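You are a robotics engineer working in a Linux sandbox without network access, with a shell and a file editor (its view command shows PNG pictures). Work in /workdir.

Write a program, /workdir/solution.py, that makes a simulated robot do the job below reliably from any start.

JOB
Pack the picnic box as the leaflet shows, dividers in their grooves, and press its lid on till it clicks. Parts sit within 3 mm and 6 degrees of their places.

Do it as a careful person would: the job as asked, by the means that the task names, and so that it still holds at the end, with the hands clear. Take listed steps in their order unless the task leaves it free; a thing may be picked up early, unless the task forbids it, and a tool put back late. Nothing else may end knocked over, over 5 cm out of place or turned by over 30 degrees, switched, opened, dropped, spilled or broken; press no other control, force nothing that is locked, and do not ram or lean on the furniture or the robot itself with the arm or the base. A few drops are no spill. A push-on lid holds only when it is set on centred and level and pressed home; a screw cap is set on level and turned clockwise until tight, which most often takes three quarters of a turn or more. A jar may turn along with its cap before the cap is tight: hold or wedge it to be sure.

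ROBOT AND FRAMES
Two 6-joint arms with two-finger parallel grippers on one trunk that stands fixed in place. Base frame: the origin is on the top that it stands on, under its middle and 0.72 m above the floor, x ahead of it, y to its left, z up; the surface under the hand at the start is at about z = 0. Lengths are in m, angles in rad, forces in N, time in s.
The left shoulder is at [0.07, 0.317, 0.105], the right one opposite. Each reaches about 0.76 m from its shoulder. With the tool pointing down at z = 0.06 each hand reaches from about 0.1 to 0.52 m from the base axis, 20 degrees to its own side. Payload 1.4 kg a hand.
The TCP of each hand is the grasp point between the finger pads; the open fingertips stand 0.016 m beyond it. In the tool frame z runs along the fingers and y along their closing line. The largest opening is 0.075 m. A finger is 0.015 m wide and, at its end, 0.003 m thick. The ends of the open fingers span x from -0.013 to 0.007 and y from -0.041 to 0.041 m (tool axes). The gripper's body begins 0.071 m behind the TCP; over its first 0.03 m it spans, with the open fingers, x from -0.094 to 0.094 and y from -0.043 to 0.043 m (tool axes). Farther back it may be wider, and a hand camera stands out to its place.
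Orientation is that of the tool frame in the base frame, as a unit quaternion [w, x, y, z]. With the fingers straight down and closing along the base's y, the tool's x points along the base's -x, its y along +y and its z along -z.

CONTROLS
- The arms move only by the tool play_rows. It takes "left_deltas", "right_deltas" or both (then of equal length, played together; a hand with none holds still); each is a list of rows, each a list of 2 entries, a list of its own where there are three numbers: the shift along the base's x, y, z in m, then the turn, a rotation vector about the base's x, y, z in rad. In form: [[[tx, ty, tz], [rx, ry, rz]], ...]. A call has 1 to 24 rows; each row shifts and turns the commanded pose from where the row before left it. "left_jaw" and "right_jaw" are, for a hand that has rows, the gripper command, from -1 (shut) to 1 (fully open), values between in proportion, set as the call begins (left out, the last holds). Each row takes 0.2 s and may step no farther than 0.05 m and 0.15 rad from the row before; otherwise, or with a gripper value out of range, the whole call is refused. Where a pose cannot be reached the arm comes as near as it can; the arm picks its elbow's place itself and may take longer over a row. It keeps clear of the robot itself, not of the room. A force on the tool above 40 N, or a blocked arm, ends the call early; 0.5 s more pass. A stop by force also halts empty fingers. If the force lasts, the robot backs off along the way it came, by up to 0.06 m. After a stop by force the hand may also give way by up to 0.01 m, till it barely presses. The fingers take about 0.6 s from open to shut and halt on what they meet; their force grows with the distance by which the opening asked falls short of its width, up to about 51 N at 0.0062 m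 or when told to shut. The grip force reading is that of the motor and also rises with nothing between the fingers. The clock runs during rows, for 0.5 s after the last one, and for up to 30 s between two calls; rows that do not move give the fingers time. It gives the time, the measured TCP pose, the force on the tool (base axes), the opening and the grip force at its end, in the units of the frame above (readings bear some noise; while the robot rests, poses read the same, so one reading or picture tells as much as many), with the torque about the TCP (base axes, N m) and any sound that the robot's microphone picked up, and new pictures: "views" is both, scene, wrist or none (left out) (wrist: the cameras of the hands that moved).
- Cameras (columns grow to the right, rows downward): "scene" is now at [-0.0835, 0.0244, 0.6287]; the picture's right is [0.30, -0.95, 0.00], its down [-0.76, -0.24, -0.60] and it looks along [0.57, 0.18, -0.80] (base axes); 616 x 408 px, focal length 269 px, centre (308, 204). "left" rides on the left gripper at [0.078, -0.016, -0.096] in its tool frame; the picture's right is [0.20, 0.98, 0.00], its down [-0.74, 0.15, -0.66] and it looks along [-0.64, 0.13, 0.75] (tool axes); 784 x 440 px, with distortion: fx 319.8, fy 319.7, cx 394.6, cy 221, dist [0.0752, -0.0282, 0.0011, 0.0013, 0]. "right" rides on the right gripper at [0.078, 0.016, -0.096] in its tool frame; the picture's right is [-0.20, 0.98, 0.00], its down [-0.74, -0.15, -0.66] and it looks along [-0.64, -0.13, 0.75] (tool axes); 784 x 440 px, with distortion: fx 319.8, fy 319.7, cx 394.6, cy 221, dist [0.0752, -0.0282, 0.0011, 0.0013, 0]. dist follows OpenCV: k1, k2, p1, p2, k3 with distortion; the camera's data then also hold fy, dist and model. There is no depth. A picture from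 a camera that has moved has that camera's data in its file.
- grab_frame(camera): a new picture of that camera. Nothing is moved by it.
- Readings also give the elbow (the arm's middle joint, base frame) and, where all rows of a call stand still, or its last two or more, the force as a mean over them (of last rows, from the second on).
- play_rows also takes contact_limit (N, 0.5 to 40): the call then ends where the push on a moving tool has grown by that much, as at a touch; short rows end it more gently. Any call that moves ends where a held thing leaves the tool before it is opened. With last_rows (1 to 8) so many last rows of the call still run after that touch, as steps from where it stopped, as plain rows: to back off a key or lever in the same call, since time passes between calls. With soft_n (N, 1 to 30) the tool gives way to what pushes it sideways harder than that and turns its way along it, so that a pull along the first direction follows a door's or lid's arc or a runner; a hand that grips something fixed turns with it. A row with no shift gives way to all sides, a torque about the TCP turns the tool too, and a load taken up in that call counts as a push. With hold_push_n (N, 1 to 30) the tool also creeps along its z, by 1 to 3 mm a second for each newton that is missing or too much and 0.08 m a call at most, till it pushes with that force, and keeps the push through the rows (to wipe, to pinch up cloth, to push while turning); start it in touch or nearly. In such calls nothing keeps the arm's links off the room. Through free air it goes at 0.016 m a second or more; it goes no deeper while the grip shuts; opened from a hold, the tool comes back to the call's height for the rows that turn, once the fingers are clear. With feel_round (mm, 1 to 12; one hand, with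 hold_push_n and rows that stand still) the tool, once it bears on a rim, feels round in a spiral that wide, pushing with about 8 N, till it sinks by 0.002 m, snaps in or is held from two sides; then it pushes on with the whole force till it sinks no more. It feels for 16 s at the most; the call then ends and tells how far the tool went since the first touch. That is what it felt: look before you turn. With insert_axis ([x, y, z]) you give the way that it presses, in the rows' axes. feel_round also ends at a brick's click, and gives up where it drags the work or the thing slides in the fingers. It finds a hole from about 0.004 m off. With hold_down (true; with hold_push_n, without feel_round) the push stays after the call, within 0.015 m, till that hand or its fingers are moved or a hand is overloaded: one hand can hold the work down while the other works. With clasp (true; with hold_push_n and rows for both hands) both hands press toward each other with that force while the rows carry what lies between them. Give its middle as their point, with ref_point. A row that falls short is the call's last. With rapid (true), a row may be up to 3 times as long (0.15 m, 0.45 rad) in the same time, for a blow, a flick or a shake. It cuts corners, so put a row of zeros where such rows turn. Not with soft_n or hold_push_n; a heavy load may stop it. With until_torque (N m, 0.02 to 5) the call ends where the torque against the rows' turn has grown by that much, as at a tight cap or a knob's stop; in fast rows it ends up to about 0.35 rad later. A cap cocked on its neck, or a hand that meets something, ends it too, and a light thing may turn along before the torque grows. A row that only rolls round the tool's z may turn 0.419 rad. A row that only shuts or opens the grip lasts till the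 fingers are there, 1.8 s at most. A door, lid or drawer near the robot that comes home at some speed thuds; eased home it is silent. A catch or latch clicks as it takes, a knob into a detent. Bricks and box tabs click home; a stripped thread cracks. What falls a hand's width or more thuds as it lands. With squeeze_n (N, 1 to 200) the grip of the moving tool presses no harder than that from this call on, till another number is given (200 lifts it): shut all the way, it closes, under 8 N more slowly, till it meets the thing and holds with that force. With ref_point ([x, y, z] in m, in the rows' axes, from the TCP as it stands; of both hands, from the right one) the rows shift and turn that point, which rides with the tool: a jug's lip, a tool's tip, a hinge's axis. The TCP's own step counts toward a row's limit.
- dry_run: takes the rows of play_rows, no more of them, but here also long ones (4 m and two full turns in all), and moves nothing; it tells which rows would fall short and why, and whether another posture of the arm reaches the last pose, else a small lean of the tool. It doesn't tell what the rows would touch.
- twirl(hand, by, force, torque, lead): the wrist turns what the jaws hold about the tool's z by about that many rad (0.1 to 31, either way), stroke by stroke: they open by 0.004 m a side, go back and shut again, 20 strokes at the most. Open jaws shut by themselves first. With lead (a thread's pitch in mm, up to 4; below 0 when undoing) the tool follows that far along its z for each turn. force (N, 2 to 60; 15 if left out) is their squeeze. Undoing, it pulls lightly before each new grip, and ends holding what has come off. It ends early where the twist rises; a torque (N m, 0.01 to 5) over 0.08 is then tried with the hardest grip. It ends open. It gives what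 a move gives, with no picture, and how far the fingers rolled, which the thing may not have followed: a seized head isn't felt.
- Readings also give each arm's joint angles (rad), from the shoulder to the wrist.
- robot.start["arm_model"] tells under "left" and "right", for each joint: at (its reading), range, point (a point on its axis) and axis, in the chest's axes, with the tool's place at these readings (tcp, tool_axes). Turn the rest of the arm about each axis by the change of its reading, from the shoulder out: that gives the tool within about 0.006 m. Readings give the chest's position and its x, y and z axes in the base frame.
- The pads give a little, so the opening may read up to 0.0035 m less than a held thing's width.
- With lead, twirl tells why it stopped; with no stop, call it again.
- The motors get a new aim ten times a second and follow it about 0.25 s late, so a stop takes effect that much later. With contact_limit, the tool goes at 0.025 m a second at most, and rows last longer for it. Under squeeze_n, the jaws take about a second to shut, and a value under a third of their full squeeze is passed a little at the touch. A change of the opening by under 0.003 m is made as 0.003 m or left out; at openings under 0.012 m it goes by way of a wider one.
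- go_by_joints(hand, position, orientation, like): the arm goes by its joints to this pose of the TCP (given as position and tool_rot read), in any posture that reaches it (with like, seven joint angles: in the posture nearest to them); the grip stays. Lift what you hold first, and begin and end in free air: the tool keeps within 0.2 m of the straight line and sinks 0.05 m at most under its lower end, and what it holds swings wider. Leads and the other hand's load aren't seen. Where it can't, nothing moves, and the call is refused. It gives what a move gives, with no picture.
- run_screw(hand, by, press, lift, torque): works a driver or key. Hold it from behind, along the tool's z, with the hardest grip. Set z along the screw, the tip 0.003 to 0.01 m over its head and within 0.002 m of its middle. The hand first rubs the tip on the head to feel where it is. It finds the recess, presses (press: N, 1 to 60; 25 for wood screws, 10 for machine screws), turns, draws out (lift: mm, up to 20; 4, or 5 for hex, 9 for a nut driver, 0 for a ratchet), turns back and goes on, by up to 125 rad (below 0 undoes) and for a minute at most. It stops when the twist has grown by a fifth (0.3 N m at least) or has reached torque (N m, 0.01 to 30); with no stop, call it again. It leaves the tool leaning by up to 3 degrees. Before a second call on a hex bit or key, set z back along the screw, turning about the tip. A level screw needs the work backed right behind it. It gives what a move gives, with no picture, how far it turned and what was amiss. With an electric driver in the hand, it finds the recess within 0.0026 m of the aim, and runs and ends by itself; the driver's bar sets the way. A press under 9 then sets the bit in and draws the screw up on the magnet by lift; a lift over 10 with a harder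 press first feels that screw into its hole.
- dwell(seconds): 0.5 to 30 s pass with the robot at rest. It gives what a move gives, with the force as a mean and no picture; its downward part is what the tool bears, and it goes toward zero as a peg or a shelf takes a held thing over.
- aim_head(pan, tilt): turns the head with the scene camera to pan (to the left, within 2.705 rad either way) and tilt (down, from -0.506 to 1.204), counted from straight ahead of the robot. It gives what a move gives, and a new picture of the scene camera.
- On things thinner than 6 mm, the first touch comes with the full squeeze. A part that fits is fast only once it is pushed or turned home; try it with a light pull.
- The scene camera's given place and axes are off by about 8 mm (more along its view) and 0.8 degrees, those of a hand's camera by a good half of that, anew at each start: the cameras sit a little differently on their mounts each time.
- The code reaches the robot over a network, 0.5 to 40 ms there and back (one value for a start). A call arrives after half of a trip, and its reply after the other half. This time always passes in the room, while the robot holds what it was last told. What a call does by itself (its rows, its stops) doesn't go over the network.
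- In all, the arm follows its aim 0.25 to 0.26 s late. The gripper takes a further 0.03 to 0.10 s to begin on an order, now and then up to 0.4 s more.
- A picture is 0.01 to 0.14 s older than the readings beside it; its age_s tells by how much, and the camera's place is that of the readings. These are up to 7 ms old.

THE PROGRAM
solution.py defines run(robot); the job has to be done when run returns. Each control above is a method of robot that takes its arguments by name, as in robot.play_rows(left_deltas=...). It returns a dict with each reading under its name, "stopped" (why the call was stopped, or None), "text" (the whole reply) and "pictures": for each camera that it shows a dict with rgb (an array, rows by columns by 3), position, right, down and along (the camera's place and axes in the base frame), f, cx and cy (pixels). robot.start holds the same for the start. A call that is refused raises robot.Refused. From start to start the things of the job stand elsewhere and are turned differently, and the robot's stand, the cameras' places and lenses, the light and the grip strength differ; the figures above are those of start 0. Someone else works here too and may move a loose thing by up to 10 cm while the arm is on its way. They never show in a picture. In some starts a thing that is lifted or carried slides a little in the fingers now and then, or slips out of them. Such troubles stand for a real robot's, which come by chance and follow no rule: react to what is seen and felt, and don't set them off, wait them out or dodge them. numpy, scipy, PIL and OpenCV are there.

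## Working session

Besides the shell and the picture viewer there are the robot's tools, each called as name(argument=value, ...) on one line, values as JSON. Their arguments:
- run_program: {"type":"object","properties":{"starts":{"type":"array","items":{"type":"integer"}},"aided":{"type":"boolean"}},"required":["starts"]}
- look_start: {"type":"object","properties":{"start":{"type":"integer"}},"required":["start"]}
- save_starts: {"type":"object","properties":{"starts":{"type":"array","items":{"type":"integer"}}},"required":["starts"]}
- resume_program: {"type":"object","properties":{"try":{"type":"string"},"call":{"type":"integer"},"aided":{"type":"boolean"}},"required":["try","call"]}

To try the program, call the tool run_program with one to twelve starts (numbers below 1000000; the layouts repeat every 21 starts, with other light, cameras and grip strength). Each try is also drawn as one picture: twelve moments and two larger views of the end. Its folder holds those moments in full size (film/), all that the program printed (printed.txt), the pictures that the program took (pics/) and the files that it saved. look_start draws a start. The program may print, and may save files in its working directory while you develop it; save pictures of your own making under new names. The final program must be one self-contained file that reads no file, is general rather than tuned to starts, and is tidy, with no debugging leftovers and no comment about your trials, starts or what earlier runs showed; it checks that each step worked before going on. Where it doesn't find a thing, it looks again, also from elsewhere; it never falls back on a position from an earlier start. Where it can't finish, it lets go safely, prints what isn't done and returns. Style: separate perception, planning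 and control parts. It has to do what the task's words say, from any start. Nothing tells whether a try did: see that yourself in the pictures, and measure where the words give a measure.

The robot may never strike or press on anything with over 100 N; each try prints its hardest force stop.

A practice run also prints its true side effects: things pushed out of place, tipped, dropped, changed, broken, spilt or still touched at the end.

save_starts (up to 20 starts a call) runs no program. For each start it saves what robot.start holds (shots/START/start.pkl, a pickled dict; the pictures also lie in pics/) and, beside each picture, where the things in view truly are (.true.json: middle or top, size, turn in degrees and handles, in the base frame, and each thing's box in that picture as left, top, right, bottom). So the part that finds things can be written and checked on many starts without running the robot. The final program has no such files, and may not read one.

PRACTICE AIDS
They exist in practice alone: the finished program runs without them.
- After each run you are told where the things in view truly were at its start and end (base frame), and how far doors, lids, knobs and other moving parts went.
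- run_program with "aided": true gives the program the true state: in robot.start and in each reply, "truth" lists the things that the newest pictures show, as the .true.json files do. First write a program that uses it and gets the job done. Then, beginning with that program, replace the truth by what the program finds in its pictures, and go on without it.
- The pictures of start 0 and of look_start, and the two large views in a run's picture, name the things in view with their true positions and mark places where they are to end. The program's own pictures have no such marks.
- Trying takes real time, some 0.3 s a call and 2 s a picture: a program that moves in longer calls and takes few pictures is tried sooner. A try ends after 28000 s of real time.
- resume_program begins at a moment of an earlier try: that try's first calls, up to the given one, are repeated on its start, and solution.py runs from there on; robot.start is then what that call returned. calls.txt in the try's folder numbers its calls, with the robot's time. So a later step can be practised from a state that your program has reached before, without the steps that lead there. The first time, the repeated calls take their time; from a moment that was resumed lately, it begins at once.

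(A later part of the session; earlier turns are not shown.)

run_program(starts=[19,8], aided=true)

```text
start 19: the program ran to its end; ended at 45 s after 44 calls; force stops 0; side effects: none; picture: runs/037_start19/film.png
truly, at the start (base frame, m): seaweed rice roll middle [0.656, 0.658, 0.019], turned 125.0 degrees; long divider middle [0.297, 0.021, 0.026], turned -135.0 degrees; short divider middle [0.269, 0.049, 0.026], turned -135.0 degrees; sauce bottle middle [0.177, 0.042, 0.026], turned -38.0 degrees; seaweed rice roll middle [0.452, 0.65, 0.015], turned -83.0 degrees; seaweed rice roll middle [0.526, 0.544, 0.021], turned 51.0 degrees; seaweed rice roll middle [0.315, 0.432, 0.015], turned 137.0 degrees; fluted cup middle [0.236, 0.512, 0.011], turned 53.0 degrees; rice cake middle [0.242, 0.385, 0.016], turned -122.0 degrees; fluted cup middle [0.137, 0.248, 0.011], turned 60.0 degrees; rice cake middle [0.161, 0.346, 0.016], turned 174.0 degrees; omelette slice middle [0.338, -0.008, 0.021], turned 112.0 degrees; omelette slice middle [0.262, 0.132, 0.021], turned 22.0 degrees; snap lid middle [0.741, 0.49, 0.03], turned 142.0 degrees; flags drawer middle [0.437, -0.414, 0.042], slid to 0.0 (shut 0.0, open 0.22); candles drawer middle [0.437, -0.414, -0.098], slid to 0.0 (shut 0.0, open 0.22)
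truly, at the end (base frame, m): seaweed rice roll middle [0.656, 0.658, 0.019], turned 125.0 degrees; long divider middle [0.297, 0.021, 0.026], turned -135.0 degrees; short divider middle [0.269, 0.049, 0.026], turned -135.0 degrees; sauce bottle middle [0.177, 0.042, 0.026], turned -38.0 degrees; seaweed rice roll middle [0.315, 0.432, 0.015], turned 137.0 degrees; fluted cup middle [0.236, 0.512, 0.011], turned 53.0 degrees; rice cake middle [0.242, 0.385, 0.016], turned -122.0 degrees; fluted cup middle [0.137, 0.248, 0.011], turned 60.0 degrees; omelette slice middle [0.338, -0.008, 0.021], turned 112.0 degrees; omelette slice middle [0.262, 0.132, 0.021], turned 22.0 degrees; snap lid middle [0.741, 0.49, 0.03], turned 142.0 degrees; flags drawer middle [0.437, -0.414, 0.042], slid to 0.0 (shut 0.0, open 0.22); teal class t-shirt middle [0.804, 0.729, 0.032], its own corners (two of the hem, then the upper outer ends) [[0.745, 0.782, 0.001], [0.802, 0.737, 0.001], [0.769, 0.625, 0.001], [0.82, 0.822, 0.001]], the middle of its top edge [0.848, 0.654, 0.005], 21% lying open; candles drawer middle [0.437, -0.414, -0.098], slid to 0.0 (shut 0.0, open 0.22); picnic lunch kit board middle [0.438, 0.297, 0.009], turned -135.0 degrees; picnic lunch leaflet middle [0.632, 0.101, 0.133], turned -133.0 degrees
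truly, parts that move: flags drawer slides from 0 (shut) to 220 (open) mm: 0 at the start, 0 to 0 on the way, 0 at the end; candles drawer slides from 0 (shut) to 220 (open) mm: 0 at the start, 0 to 0 on the way, 0 at the end
True
True

start 8: the program ran to its end; ended at 49 s after 44 calls; force stops 0; side effects: none; picture: runs/037_start8/film.png
truly, at the start (base frame, m): seaweed rice roll middle [0.644, 0.65, 0.021], turned 40.0 degrees; long divider middle [0.297, 0.021, 0.026], turned -135.0 degrees; short divider middle [0.269, 0.049, 0.026], turned -135.0 degrees; sauce bottle middle [0.176, 0.052, 0.026], turned 93.0 degrees; seaweed rice roll middle [0.604, 0.694, 0.018], turned -53.0 degrees; seaweed rice roll middle [0.436, 0.649, 0.015], turned 46.0 degrees; seaweed rice roll middle [0.426, 0.442, 0.021], turned 161.0 degrees; fluted cup middle [0.341, 0.409, 0.017], turned -72.0 degrees; fluted cup middle [0.253, 0.308, 0.017], turned 43.0 degrees; rice cake middle [0.086, 0.097, 0.022], turned -142.0 degrees; omelette slice middle [0.36, 0.023, 0.021], turned 52.0 degrees; omelette slice middle [0.31, -0.054, 0.019], turned -68.0 degrees; snap lid middle [0.721, 0.489, 0.031], turned 42.0 degrees; flags drawer middle [0.437, -0.414, 0.042], slid to 0.0 (shut 0.0, open 0.22); candles drawer middle [0.437, -0.414, -0.098], slid to 0.0 (shut 0.0, open 0.22); picnic lunch kit board middle [0.438, 0.297, 0.009], turned -135.0 degrees
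truly, at the end (base frame, m): long divider middle [0.297, 0.021, 0.026], turned -135.0 degrees; short divider middle [0.269, 0.049, 0.026], turned -135.0 degrees; sauce bottle middle [0.176, 0.052, 0.026], turned 93.0 degrees; seaweed rice roll middle [0.436, 0.649, 0.015], turned 46.0 degrees; seaweed rice roll middle [0.426, 0.442, 0.021], turned 162.0 degrees; fluted cup middle [0.341, 0.409, 0.017], turned -72.0 degrees; fluted cup middle [0.253, 0.308, 0.017], turned 43.0 degrees; rice cake middle [0.086, 0.097, 0.022], turned -142.0 degrees; omelette slice middle [0.36, 0.023, 0.021], turned 52.0 degrees; omelette slice middle [0.311, -0.054, 0.019], turned -68.0 degrees; snap lid middle [0.69, 0.481, 0.031], turned 43.0 degrees; flags drawer middle [0.437, -0.414, 0.042], slid to 0.0 (shut 0.0, open 0.22); teal class t-shirt middle [0.804, 0.729, 0.032], its own corners (two of the hem, then the upper outer ends) [[0.745, 0.782, 0.001], [0.802, 0.737, 0.001], [0.769, 0.625, 0.001], [0.82, 0.822, 0.001]], the middle of its top edge [0.848, 0.654, 0.005], 21% lying open; candles drawer middle [0.437, -0.414, -0.098], slid to 0.0 (shut 0.0, open 0.22); picnic lunch kit board middle [0.438, 0.297, 0.009], turned -135.0 degrees; picnic box middle [0.395, 0.239, 0.019], turned -135.0 degrees
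truly, parts that move: flags drawer slides from 0 (shut) to 220 (open) mm: 0 at the start, 0 to 0 on the way, 0 at the end; candles drawer slides from 0 (shut) to 220 (open) mm: 0 at the start, 0 to 0 on the way, 0 at the end
True
True
```

```bash
cd /workdir && cat x_haul.py && for s in 8 19; do echo == $s; grep -E "TOUCH|PRESS|DRAG|LID" runs/037_start$s/dev.txt | head -30; done
```

```text
import sys; sys.path.insert(0,'/workdir')
import rec,numpy as np,itertools
import main as M
from main import *
def foothold(pl,hand,lid,inset=14*MM):
    near=carry(inverse(lid.pose),hand.linkage.base[None])[0]
    point=carry(lid.pose,np.r_[np.clip(near[:2],inset-LID.solids[-1].high[:2],LID.solids[-1].high[:2]-inset),.031][None])[0]
    x,y,_=point-hand.linkage.base
    R=turn(2,np.arctan2(y,x))@turn(1,-np.arange(0,66,5)*DEG)@DOWN
    pts=carry(R,gripper_points(0.)[GRIPPER[:,2]>15*MM]);R[:,:3,3]=point-pts[np.arange(len(R)),pts[...,2].argmin(1)]
    room=clearance(carry(R,gripper_points(0.)),pl.obstacles(lid),15*MM);slack=pl._slack(hand,R);J=hand.linkage.joints(hand.reading_for(R,1))
    cost=np.exp(-room/(4*MM))+np.exp(-(J[:,2]-.5)/.15)+1e3*(slack<.04)+1e3*(room<1*MM)+np.arange(len(R))*.03
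    i=cost.argmin();M.log('way',i*5,cost[i],room[i]*1e3,J[i]);return R[i]
def run(robot):
    r=rec.Rec(robot);log=rec.install(r);pk=M.Packer(r);sc=pk.scene;pl=pk.planner
    sc.observe('scene',r.start['pictures']['scene']);pk.locate(sc.box)
    hand=sc.hands['left'];arm=pk.arms[hand];t=sc.lid
    def truth():
        x=[x for x in r.truth if x['name']=='snap lid']
        return x and (np.array(x[0]['centre'])*1e3,x[0]['tilt'],x[0]['yaw'])
    pk.locate(t)
    for depth in (4,8):
        log('AT',t.middle*1e3,truth(),pl.remoteness(t))
        way=(hand.linkage.base-t.middle)*(1,1,0);way/=norm(way)
        pose=foothold(pl,hand,t);d=t.middle
        goal=lambda h:shift(*(t.middle-d+(0,0,h*MM)))@pose
        print(arm.reaches(arm.above(pose),pose))
        arm.travel(arm.above(pose),opening=0);arm.look()
        arm.steer(lambda:raised(hand,goal(0),14*MM),3*MM)
        arm.slide(goal(0));arm.look();log('TOUCH',truth(),hand.force)
        g=goal(-depth);arm.slide(g,settle=False);log('PRESS',truth(),hand.force)
        for j in range(1,4):
            arm.play(hand.reading_for(shift(*way*j*10*MM)@g),still=1);arm.robot.grab_frame(camera='left');log('DRAG',truth(),hand.force,(hand.pose@shift(*BITE))[:3,3]*1e3)
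        arm.rise();t.loosen(spread(np.array([20,20,1]),np.array([1,1,10])));t.sure=False;arm.play(still=2,opening=OPEN);pk.locate(t)
    log('AT',t.middle*1e3,truth(),pl.remoteness(t))
== 8
  13   21.9    45 TOUCH (array([721., 489.,  31.]), 0, 42.0) [2.1 0.6 1.5]
  14   23.0    48 PRESS (array([722., 489.,  31.]), 0, 42.0) [1.9 0.6 5.1]
  16   24.0    53 DRAG (array([719., 488.,  31.]), 0, 42.0) [4.  1.3 2.7] [622.5 479.8  46.5]
  18   24.9    58 DRAG (array([711., 487.,  31.]), 0, 42.0) [4.6 1.2 1.5] [613.  476.8  46.7]
  20   25.9    61 DRAG (array([704., 485.,  31.]), 0, 42.0) [3.4 1.1 1.8] [604.3 474.8  46.6]
  32   39.1    88 TOUCH (array([704., 485.,  31.]), 0, 42.0) [3.1 1.2 3.8]
  33   40.2    90 PRESS (array([708., 486.,  31.]), 0, 42.0) [-3.4 -0.8  4.6]
  35   41.1    94 DRAG (array([707., 486.,  31.]), 0, 42.0) [3.8 0.7 3.2] [612.  477.8  45.8]
  37   42.1    99 DRAG (array([700., 484.,  31.]), 0, 43.0) [3.6 1.5 4.9] [603.1 475.3  46.1]
  39   43.1   103 DRAG (array([691., 481.,  31.]), 0, 43.0) [3.6 1.2 3.3] [593.6 472.   45.9]
== 19
  13   20.9    42 TOUCH (array([740., 490.,  31.]), 0, 142.0) [3.2 2.3 0.4]
  14   22.0    45 PRESS (array([740., 490.,  31.]), 0, 142.0) [3.8 1.6 0.7]
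  16   22.9    48 DRAG (array([740., 490.,  31.]), 0, 142.0) [2.6 0.8 1.1] [637.9 496.6  46.3]
  18   23.9    53 DRAG (array([740., 490.,  31.]), 0, 142.0) [ 0.6 -0.8 -0.4] [627.5 494.2  46.6]
  20   24.9    56 DRAG (array([741., 490.,  30.]), 3, 142.0) [ 1.8  0.7 -0.4] [615.8 490.3  41.9]
  32   36.0    81 TOUCH (array([741., 490.,  30.]), 2, 142.0) [1.2 0.5 0.3]
  33   37.3    83 PRESS (array([740., 490.,  31.]), 0, 142.0) [2.4 0.5 2.1]
  35   38.2    87 DRAG (array([740., 490.,  31.]), 0, 142.0) [2.3 0.9 2.6] [640.8 498.7  46. ]
  37   39.2    90 DRAG (array([740., 490.,  31.]), 0, 142.0) [1.4 0.5 1.2] [630.5 496.9  45.9]
  39   40.2    94 DRAG (array([741., 490.,  30.]), 1, 142.0) [ 1.8  1.3 -0.8] [617.4 493.   42.1]
```

```bash
cd /workdir && cat src/f_control.py
```

```text
# ======================================================================================
# Control: moving an arm
# ======================================================================================

class Setback(Exception):
    """A step did not work out and has to be begun again."""


class Slip(Setback):
    """The robot reports that the held thing has left the fingers; with soft food that is often a false alarm."""


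class Arm:
    """Moves one hand, and passes on to the scene what the robot reports."""

    STRIDE, SWING, ROWS = 0.04, 0.14, 24
    STICTION = np.array([6, 7, 12, 10, 7, 6]) * 1e-3    # how far a joint's aim may stray before it follows
    SETTLING = (2.2, -1.6, 1.05, -0.5, 0)

    def __init__(self, robot, planner, hand):
        self.robot, self.planner, self.scene, self.hand = robot, planner, planner.scene, hand
        self.command, self.settled = hand.reading, 1
        self.snapped = False    # whether the lid has been heard to snap on while this hand held it

    def _length(self, step):
        return max(norm(step[:3]) / self.STRIDE, norm(step[3:]) / self.SWING)

    def _falls_short(self, reply):
        return any(key.startswith(self.hand.name + " hand") for key in reply)

    def play(self, *readings, still=0, opening=None, **options):
        """Lead the arm through readings, a row or more for each."""
        name, rows = self.hand.name, []
        for start, end in zip((self.command, *readings), readings):
            step = step_between(start, end)
            count = int(self._length(step)) + 1
            rows += [(step / count).reshape(2, 3).tolist()] * count
        rows += [[[0, 0, 0], [0, 0, 0]]] * still
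        if opening is not None:
            options[name + "_jaw"] = float(np.clip(2 * opening / OPEN - 1, -1, 1))
        for first in range(0, len(rows), self.ROWS):
            try:
                reply = self.robot.play_rows(**{name + "_deltas": rows[first:first + self.ROWS]}, **options)
            except self.robot.Refused as refusal:
                self.resume()
                raise Setback(str(refusal))
            self.scene.read(reply)
            self.snapped |= self.hand.held is self.scene.lid and any(word in reply.get("heard", "") for word in ("snap", "click"))
            log("HEARD", reply["heard"]) if "heard" in reply else 0  #DEV
            short = self._falls_short(reply)
            if readings and (short or "force" in (reply["stopped"] or "")):
                self.planner.barred.append((self.hand, self.hand.truth(readings[-1])))
            if short or reply["stopped"]:
                log("STOP", reply["stopped"], [(k, v) for k, v in reply.items() if " hand" in k])  #DEV
                self.resume()
                reason = reply["stopped"] or "the arm does not reach there"
                raise Slip(reason) if "left the tool" in reason else Setback(reason)
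        self.command = readings[-1] if readings else self.command

    def resume(self):
        """Go on from where the tool has got to."""
        self.command, self.settled = self.hand.reading, 0

    def _reading_for(self, pose):
        reading = self.hand.reading_for(pose)
        if self.hand.linkage.joints(reading)[2] < Linkage.BEND + 0.08:
            self.planner.barred.append((self.hand, pose))
            raise Setback("the arm would be overstretched")
        return reading

    def _rocked(self, reading, amount):
        """A reading with every joint rocked a little, in the way that shifts the fingertips least."""
        linkage = self.hand.linkage
        joints = linkage.joints(reading)
        ways = np.array(list(itertools.product((1,), *[(1, -1)] * 4, (1,)))) * self.STICTION
        way = ways[norm((linkage.tool(joints + ways) - linkage.tool(joints))[:, :3, 3]).argmin()]
        rocked = (joints + amount * way).clip(np.minimum(linkage.LOW, joints), np.maximum(linkage.HIGH, joints))
        return linkage.tool(rocked) @ inverse(linkage.tool(joints)) @ reading

    def slide(self, *poses, settle=True, alarms=4, **options):
        """Go straight through true poses. Rocking the joints on the way keeps their friction from holding them back."""
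        way = [self.command]
        for pose in poses:
            start, step = way[-1], step_between(way[-1], self._reading_for(pose))
            count = max(int(max(norm(step[:3]) / (9 * MM), norm(step[3:]) / 0.07)) + 1, min(len(poses), 2))
            way += [stepped(start, step * k / count) for k in range(1, count + 1)]
        amounts = [1.6 * (-1) ** k for k in range(len(way) - 2, 0, -1)] + list(self.SETTLING if settle else [0])
        try:
            self.play(*map(self._rocked, way[1:] + way[-1:] * len(self.SETTLING), amounts), **options)
        except Slip:
            held = self.hand.held
            if not (alarms and held and not held.kind.squeeze and self.holds(self.hand.girth)):
                raise
            return self.slide(*poses, settle=settle, alarms=alarms - 1, **options)
        lag = step_between(self.command, self.hand.reading)
        log("   slide", lag * 1e3, self.hand.force)  #DEV
        if settle and (norm(lag[:3]) < 2.5 * MM or self.settled == 0):
            self.settled += 1
            self.command = stepped(self.command, lag / min(self.settled, 6))

    def miss(self, pose, lever=25 * MM):
        """How far the worst of the points within a lever's length of the pads is from where it should be."""
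        step = step_between(self.hand.pose @ shift(*BITE), pose @ shift(*BITE))
        return max(norm(step[:3]), lever * norm(step[3:]))

    def steer(self, goal, tolerance, lever=25 * MM, rounds=3, watch=(), **options):
        """Slide to a goal, which each look refines, until the tool is seen within the tolerance of it."""
        for _ in range(rounds):
            self.slide(goal(), **options)
            self.look(*watch)
            log("   miss", step_between(self.hand.pose, goal()) * 1e3)  #DEV
            if self.miss(goal(), lever) < tolerance:
                return
        if self.miss(goal(), lever) > tolerance + 3 * MM:
            raise Setback("the hand does not get where it should")

    def lowest(self, pose):
        """The height of the lowest point of the gripper, or of what it holds, at a tool pose."""
        return carry(pose, load_points(self.hand))[:, 2].min()

    def above(self, pose):
        """A pose raised clear of everything on the table, with the wrist bent no further than it can."""
        linkage = self.hand.linkage
        reading = self.hand.reading_for(raised(self.hand, pose, max(self.planner.cruise() - self.lowest(pose), 0)))
        joints = linkage.joints(reading)
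        eased = np.r_[joints[:3], joints.clip(linkage.LOW + 0.03, linkage.HIGH - 0.03)[3:]]
        return self.hand.truth(linkage.tool(eased) @ inverse(linkage.tool(joints)) @ reading)

    def rise(self):
        if self.lowest(self.hand.pose) < self.planner.cruise() - 8 * MM:
            self.slide(self.above(self.hand.pose), settle=False)
        if self.lowest(self.hand.pose) < self.planner.cruise() - 14 * MM:
            self.resume()
            self.slide(self.above(self.hand.pose))

    def reaches(self, *poses):
        """Ask the robot whether it would travel to a true pose and slide on to others; if not, the last is barred."""
        self.rise()
        readings = [self.hand.reading_for(pose) for pose in poses]
        way = [self.command, *self.planner.route(self.hand, self.hand.reading, readings[0])[5::5], *readings[1:]]
        rows = [step_between(start, end).reshape(2, 3).tolist() for start, end in zip(way, way[1:])]
        reply = self.robot.dry_run(**{self.hand.name + "_deltas": rows})
        if self._falls_short(reply):
            log("BARRED", reply["text"][:130])  #DEV
            self.planner.barred.append((self.hand, poses[-1]))
        return not self._falls_short(reply)

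    def travel(self, pose, opening=None):
        """Go over everything on the table to a true pose."""
        self.rise()
        way, kept = self.planner.route(self.hand, self.hand.reading, self._reading_for(pose)), [self.command]
        for reading, after in zip(way[1:], way[2:]):
            turned = abs(self.hand.linkage.joints(after) - self.hand.linkage.joints(kept[-1]))[:3].max()
            if self._length(step_between(kept[-1], after)) >= 1 or turned > self.SWING:
                kept.append(reading)
        self.play(*kept[1:], way[-1], still=2, opening=opening)
        log("   travel", step_between(self.hand.pose, pose) * 1e3)  #DEV

    def look(self, *watch):
        """Take a picture, which has to show the watched things."""
        self.scene.observe(self.hand.name, self.robot.grab_frame(camera=self.hand.name)["pictures"][self.hand.name])
        self.expect(*watch)

    def expect(self, *things):
        for thing in things:
            if not self.scene.shows(thing):
                if thing is not self.hand.held:
                    self.scene.lose(thing)
                raise Setback("the %s is not where it was" % thing.kind.name)

    def work_jaws(self, *readings, **order):
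        """Give the fingers an order and time; food that gives in them is easily reported as gone, so that is ignored."""
        with contextlib.suppress(Setback):
            self.play(*readings, still=not readings, **order)

    def close(self, width, squeeze):
        """Shut the fingers on something of a width, with a force or else till it is slightly dented; tells if they hold it."""
        if squeeze:     # a hard grip stops short, so that it does not fling a thing that it slides off
            self.play(still=1, opening=max(width - 16 * MM, 0) * (squeeze > 20), squeeze_n=squeeze)
            return self.holds(width)
        start, force, depth = max(self.hand.width, width + 3.5 * MM), 1, 4.4 * MM
        for tries_left in range(3, -1, -1):
            self.work_jaws(shift(z=0.2 * MM) @ self.command, self.command, opening=width - depth, squeeze_n=force)
            if self.hand.grip > 3.5:    # the fingers are still moving
                self.work_jaws()
            dent = width - self.hand.width
            log(" nip", "%.1f" % ((start - width) * 1e3), force, "%.1f" % (dent * 1e3), self.hand.grip)  #DEV
            held = (dent > 1.5 * MM or not tries_left) and (1.5 * MM < dent < depth - 1.7 * MM or self.holds(width))
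            if held or depth > width / 3:
                break
            depth += 3 * MM * (dent > 1.5 * MM)
            force = min(self.hand.grip + 0.6, 3) if dent < 0 and self.hand.grip > 1.3 else 1
            self.work_jaws(opening=start, squeeze_n=200)
        self.work_jaws(opening=self.hand.width + 0.2 * MM, squeeze_n=200)
        return held

    def holds(self, width):
        """Whether the fingers bear on something of about this width."""
        forces = [self.hand.grip]
        while np.mean(forces) < 1.2 and len(forces) < 3:
            self.work_jaws()
            forces.append(self.hand.grip)
        log(" holds", self.hand.width * 1e3, width * 1e3, forces)  #DEV
        return np.mean(forces) > 0.5 and 0.5 * width < self.hand.width < 1.2 * width + 3 * MM


# ======================================================================================
# Control: the job
# ======================================================================================

class Packer:
    """Packs the parts one by one, and checks each step by sight or touch."""

    ATTEMPTS = 12
    PRESSES = ((0, 19), (-2, 21), (2, 21), (0, 30))     # the lid's sidestep along the box in mm, and the force in N

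    def __init__(self, robot):
        self.robot, self.scene = robot, Scene(robot.start)
        self.planner = Planner(self.scene)
        self.arms = {hand: Arm(robot, self.planner, hand) for hand in self.planner.hands}
        self.attempts, self.placings = Counter(), Counter()
        self.reviews, self.reviewed = 0, False
        self.since = 0      # the count of pictures when the last review began
        self.move, self.unseen, self.presses = None, 0, 0
        self.gaze = robot.start["head pan, tilt"]

    @property
    def closed(self):
        return any(arm.snapped for arm in self.arms.values())

    def run(self):
        self.scene.observe("scene", self.robot.start["pictures"]["scene"])
        self.finish()

    def finish(self):
        while (thing := self.upcoming()) and self.attempts[thing] < self.ATTEMPTS:
            checkpoint(self, thing)  #DEV
            self.attempts[thing] += 1
            try:
                self.advance(thing)
            except (Setback, ValueError) as setback:
                log("ERROR", __import__("traceback").format_exc()) if isinstance(setback, ValueError) else 0  #DEV
                print("Setback with the %s: %s" % (thing.kind.name, setback))
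                log("SETBACK", setback)  #DEV
        self.withdraw()
        undone = [t.kind.name for t in self.scene.parts if not t.packed or self.planner.misfit(t) > 1]
        undone += ["lid"] * (not self.closed)
        print("Not done: " + ", ".join(undone) if undone else "The box is packed and its lid has clicked home.")

    def leeway(self, thing):
        """The share of the tolerance that a part may use up: little at first, more once it has been set right."""
        return max(min(0.5 + 0.17 * self.placings[thing], 1.2), 0.83 * (self.reviews > 0))

    def upcoming(self):
        """The thing to deal with next; the box itself stands for a look at it from both sides."""
        scene = self.scene
        held = [hand.held for hand in self.arms if hand.held]
        if held or self.closed:
            return None if self.closed else held[0]
        part = self.planner.next_part()
        if not scene.box.sure or not (part or self.reviewed):
            return scene.box
        return part or scene.lid

    def advance(self, thing):
        """Bring a thing one stage nearer to where it belongs."""
        self.steady()
        if thing is self.scene.box:
            return self.review()
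        self.locate(self.scene.box)
        if not isinstance(thing.parent, Hand):
            self.locate(thing)
            packable = thing.parent is self.scene.box and thing.kind is not LID
            if packable and (self.verified(thing) or not self.mendable(thing)):
                log("PACKED", thing.kind.name, "%.2f" % self.planner.misfit(thing))  #DEV
                thing.packed = True
                if thing.kind in DIVIDERS and self.planner.misfit(thing) < 1:
                    self.scene.settle(thing, self.planner.place(thing))
                return
            if self.beyond_reach(thing):
                return self.rake(thing)
            self.pick(thing)
            self.reviewed &= thing.kind is LID or self.reviews > 2
        self.scene.focus, arm = thing, self.arms[thing.parent]
        due = thing is (self.planner.next_part() or self.scene.lid) and self.move.spot is None and self.unseen < 2
        if not (due and self.planner.set_down(arm.hand, self.planner.delivery(thing), self.move.width)):
< truncated lines 287-347 >
...ng.packed], self.scene.count
        for thing in packed:
            thing.packed = not thing.kind.small
        try:
            for axis in (0, 1) if packed else (1,):
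                self.inspect(box.middle, box.pose[:3, axis], 0.09)
        finally:
            for thing in packed:
                thing.packed = thing.seen > self.since and self.planner.misfit(thing) < max(0.83, self.leeway(thing))
        self.reviewed = len(packed) == len(self.scene.parts)
        self.reviews += self.reviewed
        log("REVIEW", " ".join("%.2f" % self.planner.misfit(t) + "?" * (t.seen <= self.since) for t in packed))  #DEV

    def mendable(self, thing):
        """Whether a part that is off its place can be taken out again."""
        return self.attempts[thing] < self.ATTEMPTS - 2 and self.planner.choose(thing) is not None

    def verified(self, thing):
        """Whether a part in the box is in its place; if that is in doubt, it is looked at from two sides."""
        for axis in (0, 1):
            if thing.seen <= self.since or self.leeway(thing) < self.planner.misfit(thing) < 3:
                self.inspect(thing.middle, thing.pose[:3, axis] if thing.kind in DIVIDERS else self.scene.box.pose[:3, axis])
        if thing.lost:
            raise Setback("it is not where it was put")
        return self.planner.misfit(thing) <= self.leeway(thing)

    def lookouts(self, thing):
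        """Look ever more widely for a thing, pausing after each look."""
        yield
        if thing.parent:
            yield self.inspect(thing.middle, thing.pose[:3, 0])
        yield self.overview()
        if thing.known:
            yield self.inspect(thing.middle, distance=0.1)
        for hand, arm in self.arms.items():
            arm.travel(self.planner.parking(hand))
        for sideways, down in ((0, 0), (0.5, -0.15), (-0.6, 0), (0, 0.25)):
            yield self.overview(sideways, down)
        for point in self.planner.beats(thing):
            with contextlib.suppress(Setback):
                self.inspect(point, distance=0.1)
            yield

    def locate(self, thing):
        """Find a thing and confirm it from close by."""
        self.scene.focus = thing
        for _ in self.lookouts(thing):
            if not thing.lost and not thing.sure:
                count = self.scene.count
                for axis in (0, 1):
                    if not (thing.sure or thing.lost):
                        self.inspect(thing.middle, np.zeros(3) if thing.kind.small and not axis else thing.pose[:3, axis])
                if thing.seen > count:
                    thing.sure = True
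                else:
                    self.scene.refute(thing)
                    if thing.kind.small and self.planner.next_part() is not thing:
                        raise Setback("it was something else")
            if not thing.lost:
                return
        self.scene.phantoms.clear()
        self.scene.unsearched[:] = 1
        self.attempts[thing] += self.ATTEMPTS // 3
        raise Setback("the %s is not to be found" % thing.kind.name)

    # ---- taking -----------------------------------------------------------------------

    def approach(self, thing, strokes):
        """Hover over a thing, ready for the best grip on it as it is seen from there."""
        prefer = None
        for _ in range(40):
            thing.reconsider()
            move = self.planner.choose(thing, prefer, strokes)
            if move is None:
                break
            arm, pose = self.arms[move.hand], thing.pose @ move.tool
            if prefer and prefer[0] is arm.hand and arm.miss(arm.above(pose), 0.06) < 25 * MM:
                if arm.reaches(arm.above(pose), pose):
                    return arm, move
                continue
            log("pick", thing.kind.name, move.hand.name, np.array(move.cost) * (1, 1e3), thing.middle * 1e3, "tilt %.0f" % (np.arccos(-(thing.pose @ move.tool)[2, 2]) / DEG), move.spot is None)  #DEV
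            self.make_way(arm, thing.middle)
            if arm.reaches(arm.above(pose), pose):
                arm.travel(arm.above(pose), move.opening - 7 * MM * (not thing.kind.squeeze))
                arm.look(thing)
                prefer = move.hand, pose
        self.planner.barred.clear()
        thing.sure = False
        if thing is self.upcoming() and (other := self.planner.neighbour(thing)):
            self.pick(other) if other.sure and not other.lost else self.locate(other)
        raise Setback("no grip reaches it")

    def pick(self, thing, strokes=None):
        arm, move = self.approach(thing, strokes)
        height = carry(thing.pose, thing.kind.points)[:, 2].max() + 7 * MM - arm.lowest(thing.pose @ move.tool)
        arm.steer(lambda: raised(arm.hand, thing.pose @ move.tool, np.clip(height, 10 * MM, 40 * MM)), 3 * MM,
                  watch=[thing], opening=move.opening)
        if thing.reconsider():
            raise Setback("it lies the other way round")
        arm.steer(lambda: thing.pose @ move.tool, 1.8 * MM)
        if not arm.close(move.width, thing.kind.squeeze):
            arm.play(still=3, opening=move.opening, squeeze_n=200)
            self.scene.lose(thing)
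            raise Setback("the fingers did not close on it")
        self.scene.take(arm.hand, thing, inverse(move.tool), move.width)
        self.move, self.unseen = move, 0
        arm.rise()

    def beyond_reach(self, thing):
        """Whether a far part has no grip, or has withstood the grips tried on it."""
        far = thing.kind.small and self.planner.remoteness(thing) > EASY_REACH + 0.015
        return far and (self.attempts[thing] % 4 == 0 or self.planner.choose(thing) is None)

    def rake(self, thing):
        """Draw a part nearer under the lid, which is then in hand and has to be set aside."""
        lid = self.scene.lid
        self.locate(lid)
        strokes = self.planner.strokes(thing)
        if not strokes:
            raise Setback("it is out of reach")
        self.pick(lid, strokes)
        arm, stroke, seen = self.arms[lid.parent], self.move.stroke, thing.middle
        log("rake", len(stroke), stroke[0][:3, 3] * 1e3, stroke[-1][:3, 3] * 1e3)  #DEV
        goal, _ = self.bring(arm, lambda: shift(*(thing.middle - seen) * (1, 1, 0)) @ stroke[0], None)
        arm.steer(lambda: goal(shift(z=32 * MM)), 4 * MM, 0.1)
        arm.steer(goal, 3 * MM, 0.1)
        ways = [pose @ inverse(stroke[0]) for pose in stroke[1:]]
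        poses = [way @ goal() for way in ways]
        thing.put(ways[-2] @ thing.pose, spread(np.array([10, 10, 3]), 8))
        thing.sure = False
        arm.slide(*poses, settle=False)
        arm.rise()

    # ---- setting down -----------------------------------------------------------------

    def bring(self, arm, target, parent):
        """Carry the held thing to above a target; gives a function for the tool's pose there, and the room it has."""
        thing = arm.hand.held

        def goal(offset=np.eye(4)):
            return target() @ choice[0] @ offset @ inverse(thing.local)

        self.make_way(arm, target()[:3, 3])
        while choice := self.planner.set_down(arm.hand, target(), self.move.width):
            if arm.reaches(arm.above(goal()), goal()):
                break
        else:
            raise Setback("it cannot be set down as it is held")
        log("bring room", choice[1] * 1e3)  #DEV
        arm.travel(arm.above(goal()))
        arm.look(*[parent] * bool(parent))
        if not self.scene.shows(thing) and self.unseen < 2:
            self.unseen += 1
            raise Setback("it is not seen in the fingers")
        return goal, choice[1]

    def release(self, arm, parent, opening):
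        thing = arm.hand.held
        opening = min(max(opening, arm.hand.width + 3.2 * MM), OPEN)
        arm.play(still=2, opening=opening)
        if arm.hand.girth + 3 * MM < arm.hand.width < opening - 2.5 * MM:     # the fingers are wedged in something
            arm.play(still=2, opening=arm.hand.width - 3 * MM)
        self.scene.leave(arm.hand, parent, self.planner.place(thing)[2, 3] if parent else self.scene.level(thing.middle))
        self.placings[thing] += parent is not None
        arm.rise()
        if thing.kind in DIVIDERS:
            arm = self.inspect(thing.middle, thing.pose[:3, 0])
        else:
            arm.look()
        arm.expect(thing)
        log("DONE", thing.kind.name, "%.2f" % self.planner.misfit(thing), self.planner.error(thing))  #DEV

    def put(self, arm, target, parent):
        goal, room = self.bring(arm, target, parent)
        if parent is None and not self.planner.vacant(arm.hand.held, target()):
            raise Setback("something lies on the spot")
        thing = arm.hand.held
        cupped = parent and thing.kind in CAKES
        if parent:
            aside = np.zeros(3) if cupped else self.planner.entry(arm.hand, goal(), self.move.width)
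            log("   entry", aside @ parent.pose[:3, :3] * 1e3)  #DEV
            arm.steer(lambda: shift(*aside + (0, 0, 35 * MM)) @ goal(), 1.2 * MM, watch=[parent])
            if aside.any():
                arm.steer(lambda: shift(*aside + (0, 0, 6 * MM)) @ goal(), 3 * MM, rounds=1)
        try:
            arm.steer(goal, (1.2 if parent else 2.5) * MM, rounds=2)
        except Setback:
            self.planner.barred += [(arm.hand, goal())] * (parent is None)
            raise
        if parent and thing.lost:
            self.unseen += 1
            raise Setback("it has shifted in the fingers")
        self.release(arm, parent, self.move.width + 2 * np.clip(room, 1.2 * MM, (1.7 if cupped else 6) * MM))

    def set_aside(self, arm):
        """Set the held thing down on a free spot, to be taken again in a better grip."""
        spot, hand = self.move.spot, arm.hand
        if spot is None or not self.planner.vacant(hand.held, spot) or not self.planner.set_down(hand, spot, self.move.width):
            spot = self.move.spot = self.planner.refuge(hand, self.move.width)
        if spot is None:
            raise Setback("there is no free spot for it")
        self.put(arm, lambda: spot, None)

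    def lower(self, arm):
        """Lower the held thing where it is until it touches, and let go."""
        with contextlib.suppress(Setback):
            arm.slide(shift(z=-arm.lowest(arm.hand.pose)) @ arm.hand.pose, settle=False, contact_limit=4)
        self.release(arm, None, OPEN)

    def square(self, arm):
        """Press the held divider on the box's floor in a light grip, so that it sits square in the fingers."""
        thing, box = arm.hand.held, self.scene.box
        ratings = [self.planner.set_down(arm.hand, pose, self.move.width) for pose in self.planner.stands(thing)]
        side = np.argmin([rating[2] if rating else np.inf for rating in ratings])
        goal, _ = self.bring(arm, lambda: self.planner.stands(thing)[side], box)
        arm.steer(lambda: goal(shift(z=14 * MM)), 2 * MM, watch=[box])
        arm.slide(goal(shift(z=-3 * MM)), settle=False, opening=0, squeeze_n=5)
        arm.close(self.move.width, thing.kind.squeeze)
        arm.look()
        self.scene.seat(arm.hand, FLOOR)
        log("   seated", twist_of(arm.hand.held.local @ self.move.tool) * 1e3, arm.hand.force)  #DEV

    def insert(self, arm):
        """Feel the far end into its groove and push it home along the box, then feel the near end down into its own."""
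        thing, box = arm.hand.held, self.scene.box
        self.square(arm)
        goal, _ = self.bring(arm, lambda: self.planner.place(thing), box)
        half, near = thing.kind.half[0], -np.sign((goal() @ thing.local)[:3, 0] @ box.pose[:3, :2].sum(1))

        def stage(height, back, dip=7, far_side=0, near_side=0):
            """The tool's pose for the near end's height, the far end's dip and either end's sidestep, in mm."""
            end = shift(near * half)
            slant = turn(2, near * (near_side - far_side) * MM / half / 2) @ turn(1, -near * dip * MM / half / 2)
            return goal(shift(near * back * MM, near_side * MM, height * MM) @ end @ slant @ inverse(end))

        def offset():
            """How far the divider's middle is from its place, back towards the near end and up."""
            there = inverse(goal() @ thing.local) @ thing.pose
            return near * there[0, 3], there[2, 3]

        arm.steer(lambda: stage(34, 9), 1.5 * MM, half, watch=[box, thing])
        arm.steer(lambda: stage(25, 9), 0.9 * MM, half)
        for sway, home in ((1.2, 2.2), (2, 2.8), (3, 3.4)):
            first = 5 if thing.kind is LONG_DIVIDER else 7.5
            ways = zip((first, first - 1, first - 2, first - 3, first - 4, 0, -1), sway * np.array([0, 1, -1, 1, -1, 0.4, 0]))
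            arm.slide(*[stage(25, back, 7, side, side / 2) for back, side in ways])
            self.scene.jostle()
            arm.look()
            log("   home", np.array(offset()) * 1e3, self.planner.error(thing))  #DEV
            if offset()[0] < home * MM:
                break
        else:
            raise Setback("it has not found its first groove")
        arm.steer(lambda: stage(24, -0.6, 5), 0.9 * MM, half, rounds=2)
        ways = zip((22, 21, 20, 19, 18, 15), (0, 1.2, -1.2, 1.8, -1.8, 0))
        arm.slide(*[stage(height, -0.5, 2, 0, side) for height, side in ways])
        for _ in range(2):
            self.scene.jostle()
            arm.look()
            log("   in", np.array(offset()) * 1e3, self.planner.error(thing), arm.hand.force)  #DEV
            if arm.hand.force[2] > 6 and offset()[1] > 9 * MM:
                raise Setback("it has not found its second groove")
            arm.slide(stage(-1, 0, 0))
        self.release(arm, box, 15 * MM)

    def cover(self, arm):
        """Set the lid on, centred and level, and press it ever harder until it snaps."""
        lid, box = arm.hand.held, self.scene.box
        goal, _ = self.bring(arm, lambda: self.planner.place(lid), box)
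        arm.steer(lambda: goal(shift(z=24 * MM)), 1.5 * MM, 0.1, watch=[box])
        arm.steer(lambda: goal(shift(z=13 * MM)), 1 * MM, 0.1)
        along, most = self.PRESSES[self.presses % len(self.PRESSES)]
        seat = goal(shift(along * MM))
        arm.slide(shift(z=2 * MM) @ seat)
        for depth in (3, 5, 7, 9, 12, 16, 20, 24):
            if not arm.snapped and arm.hand.force[2] < most:
                arm.play(arm.hand.reading_for(shift(z=-depth * MM) @ seat), still=2)
                log("   press", depth, arm.hand.force)  #DEV
        arm.play(arm.hand.reading_for(shift(z=10 * MM * (not arm.snapped)) @ seat))
        if not arm.snapped:     # its rim may have shifted something, so the box is looked over again
            self.presses, self.reviewed = self.presses + 1, False
            self.scene.jostle()
            self.move.spot = self.planner.refuge(arm.hand, self.move.width)
            raise Setback("it has not snapped on")
        self.release(arm, box, self.move.width + 16 * MM)


def run(robot):
    Packer(robot).run()
```

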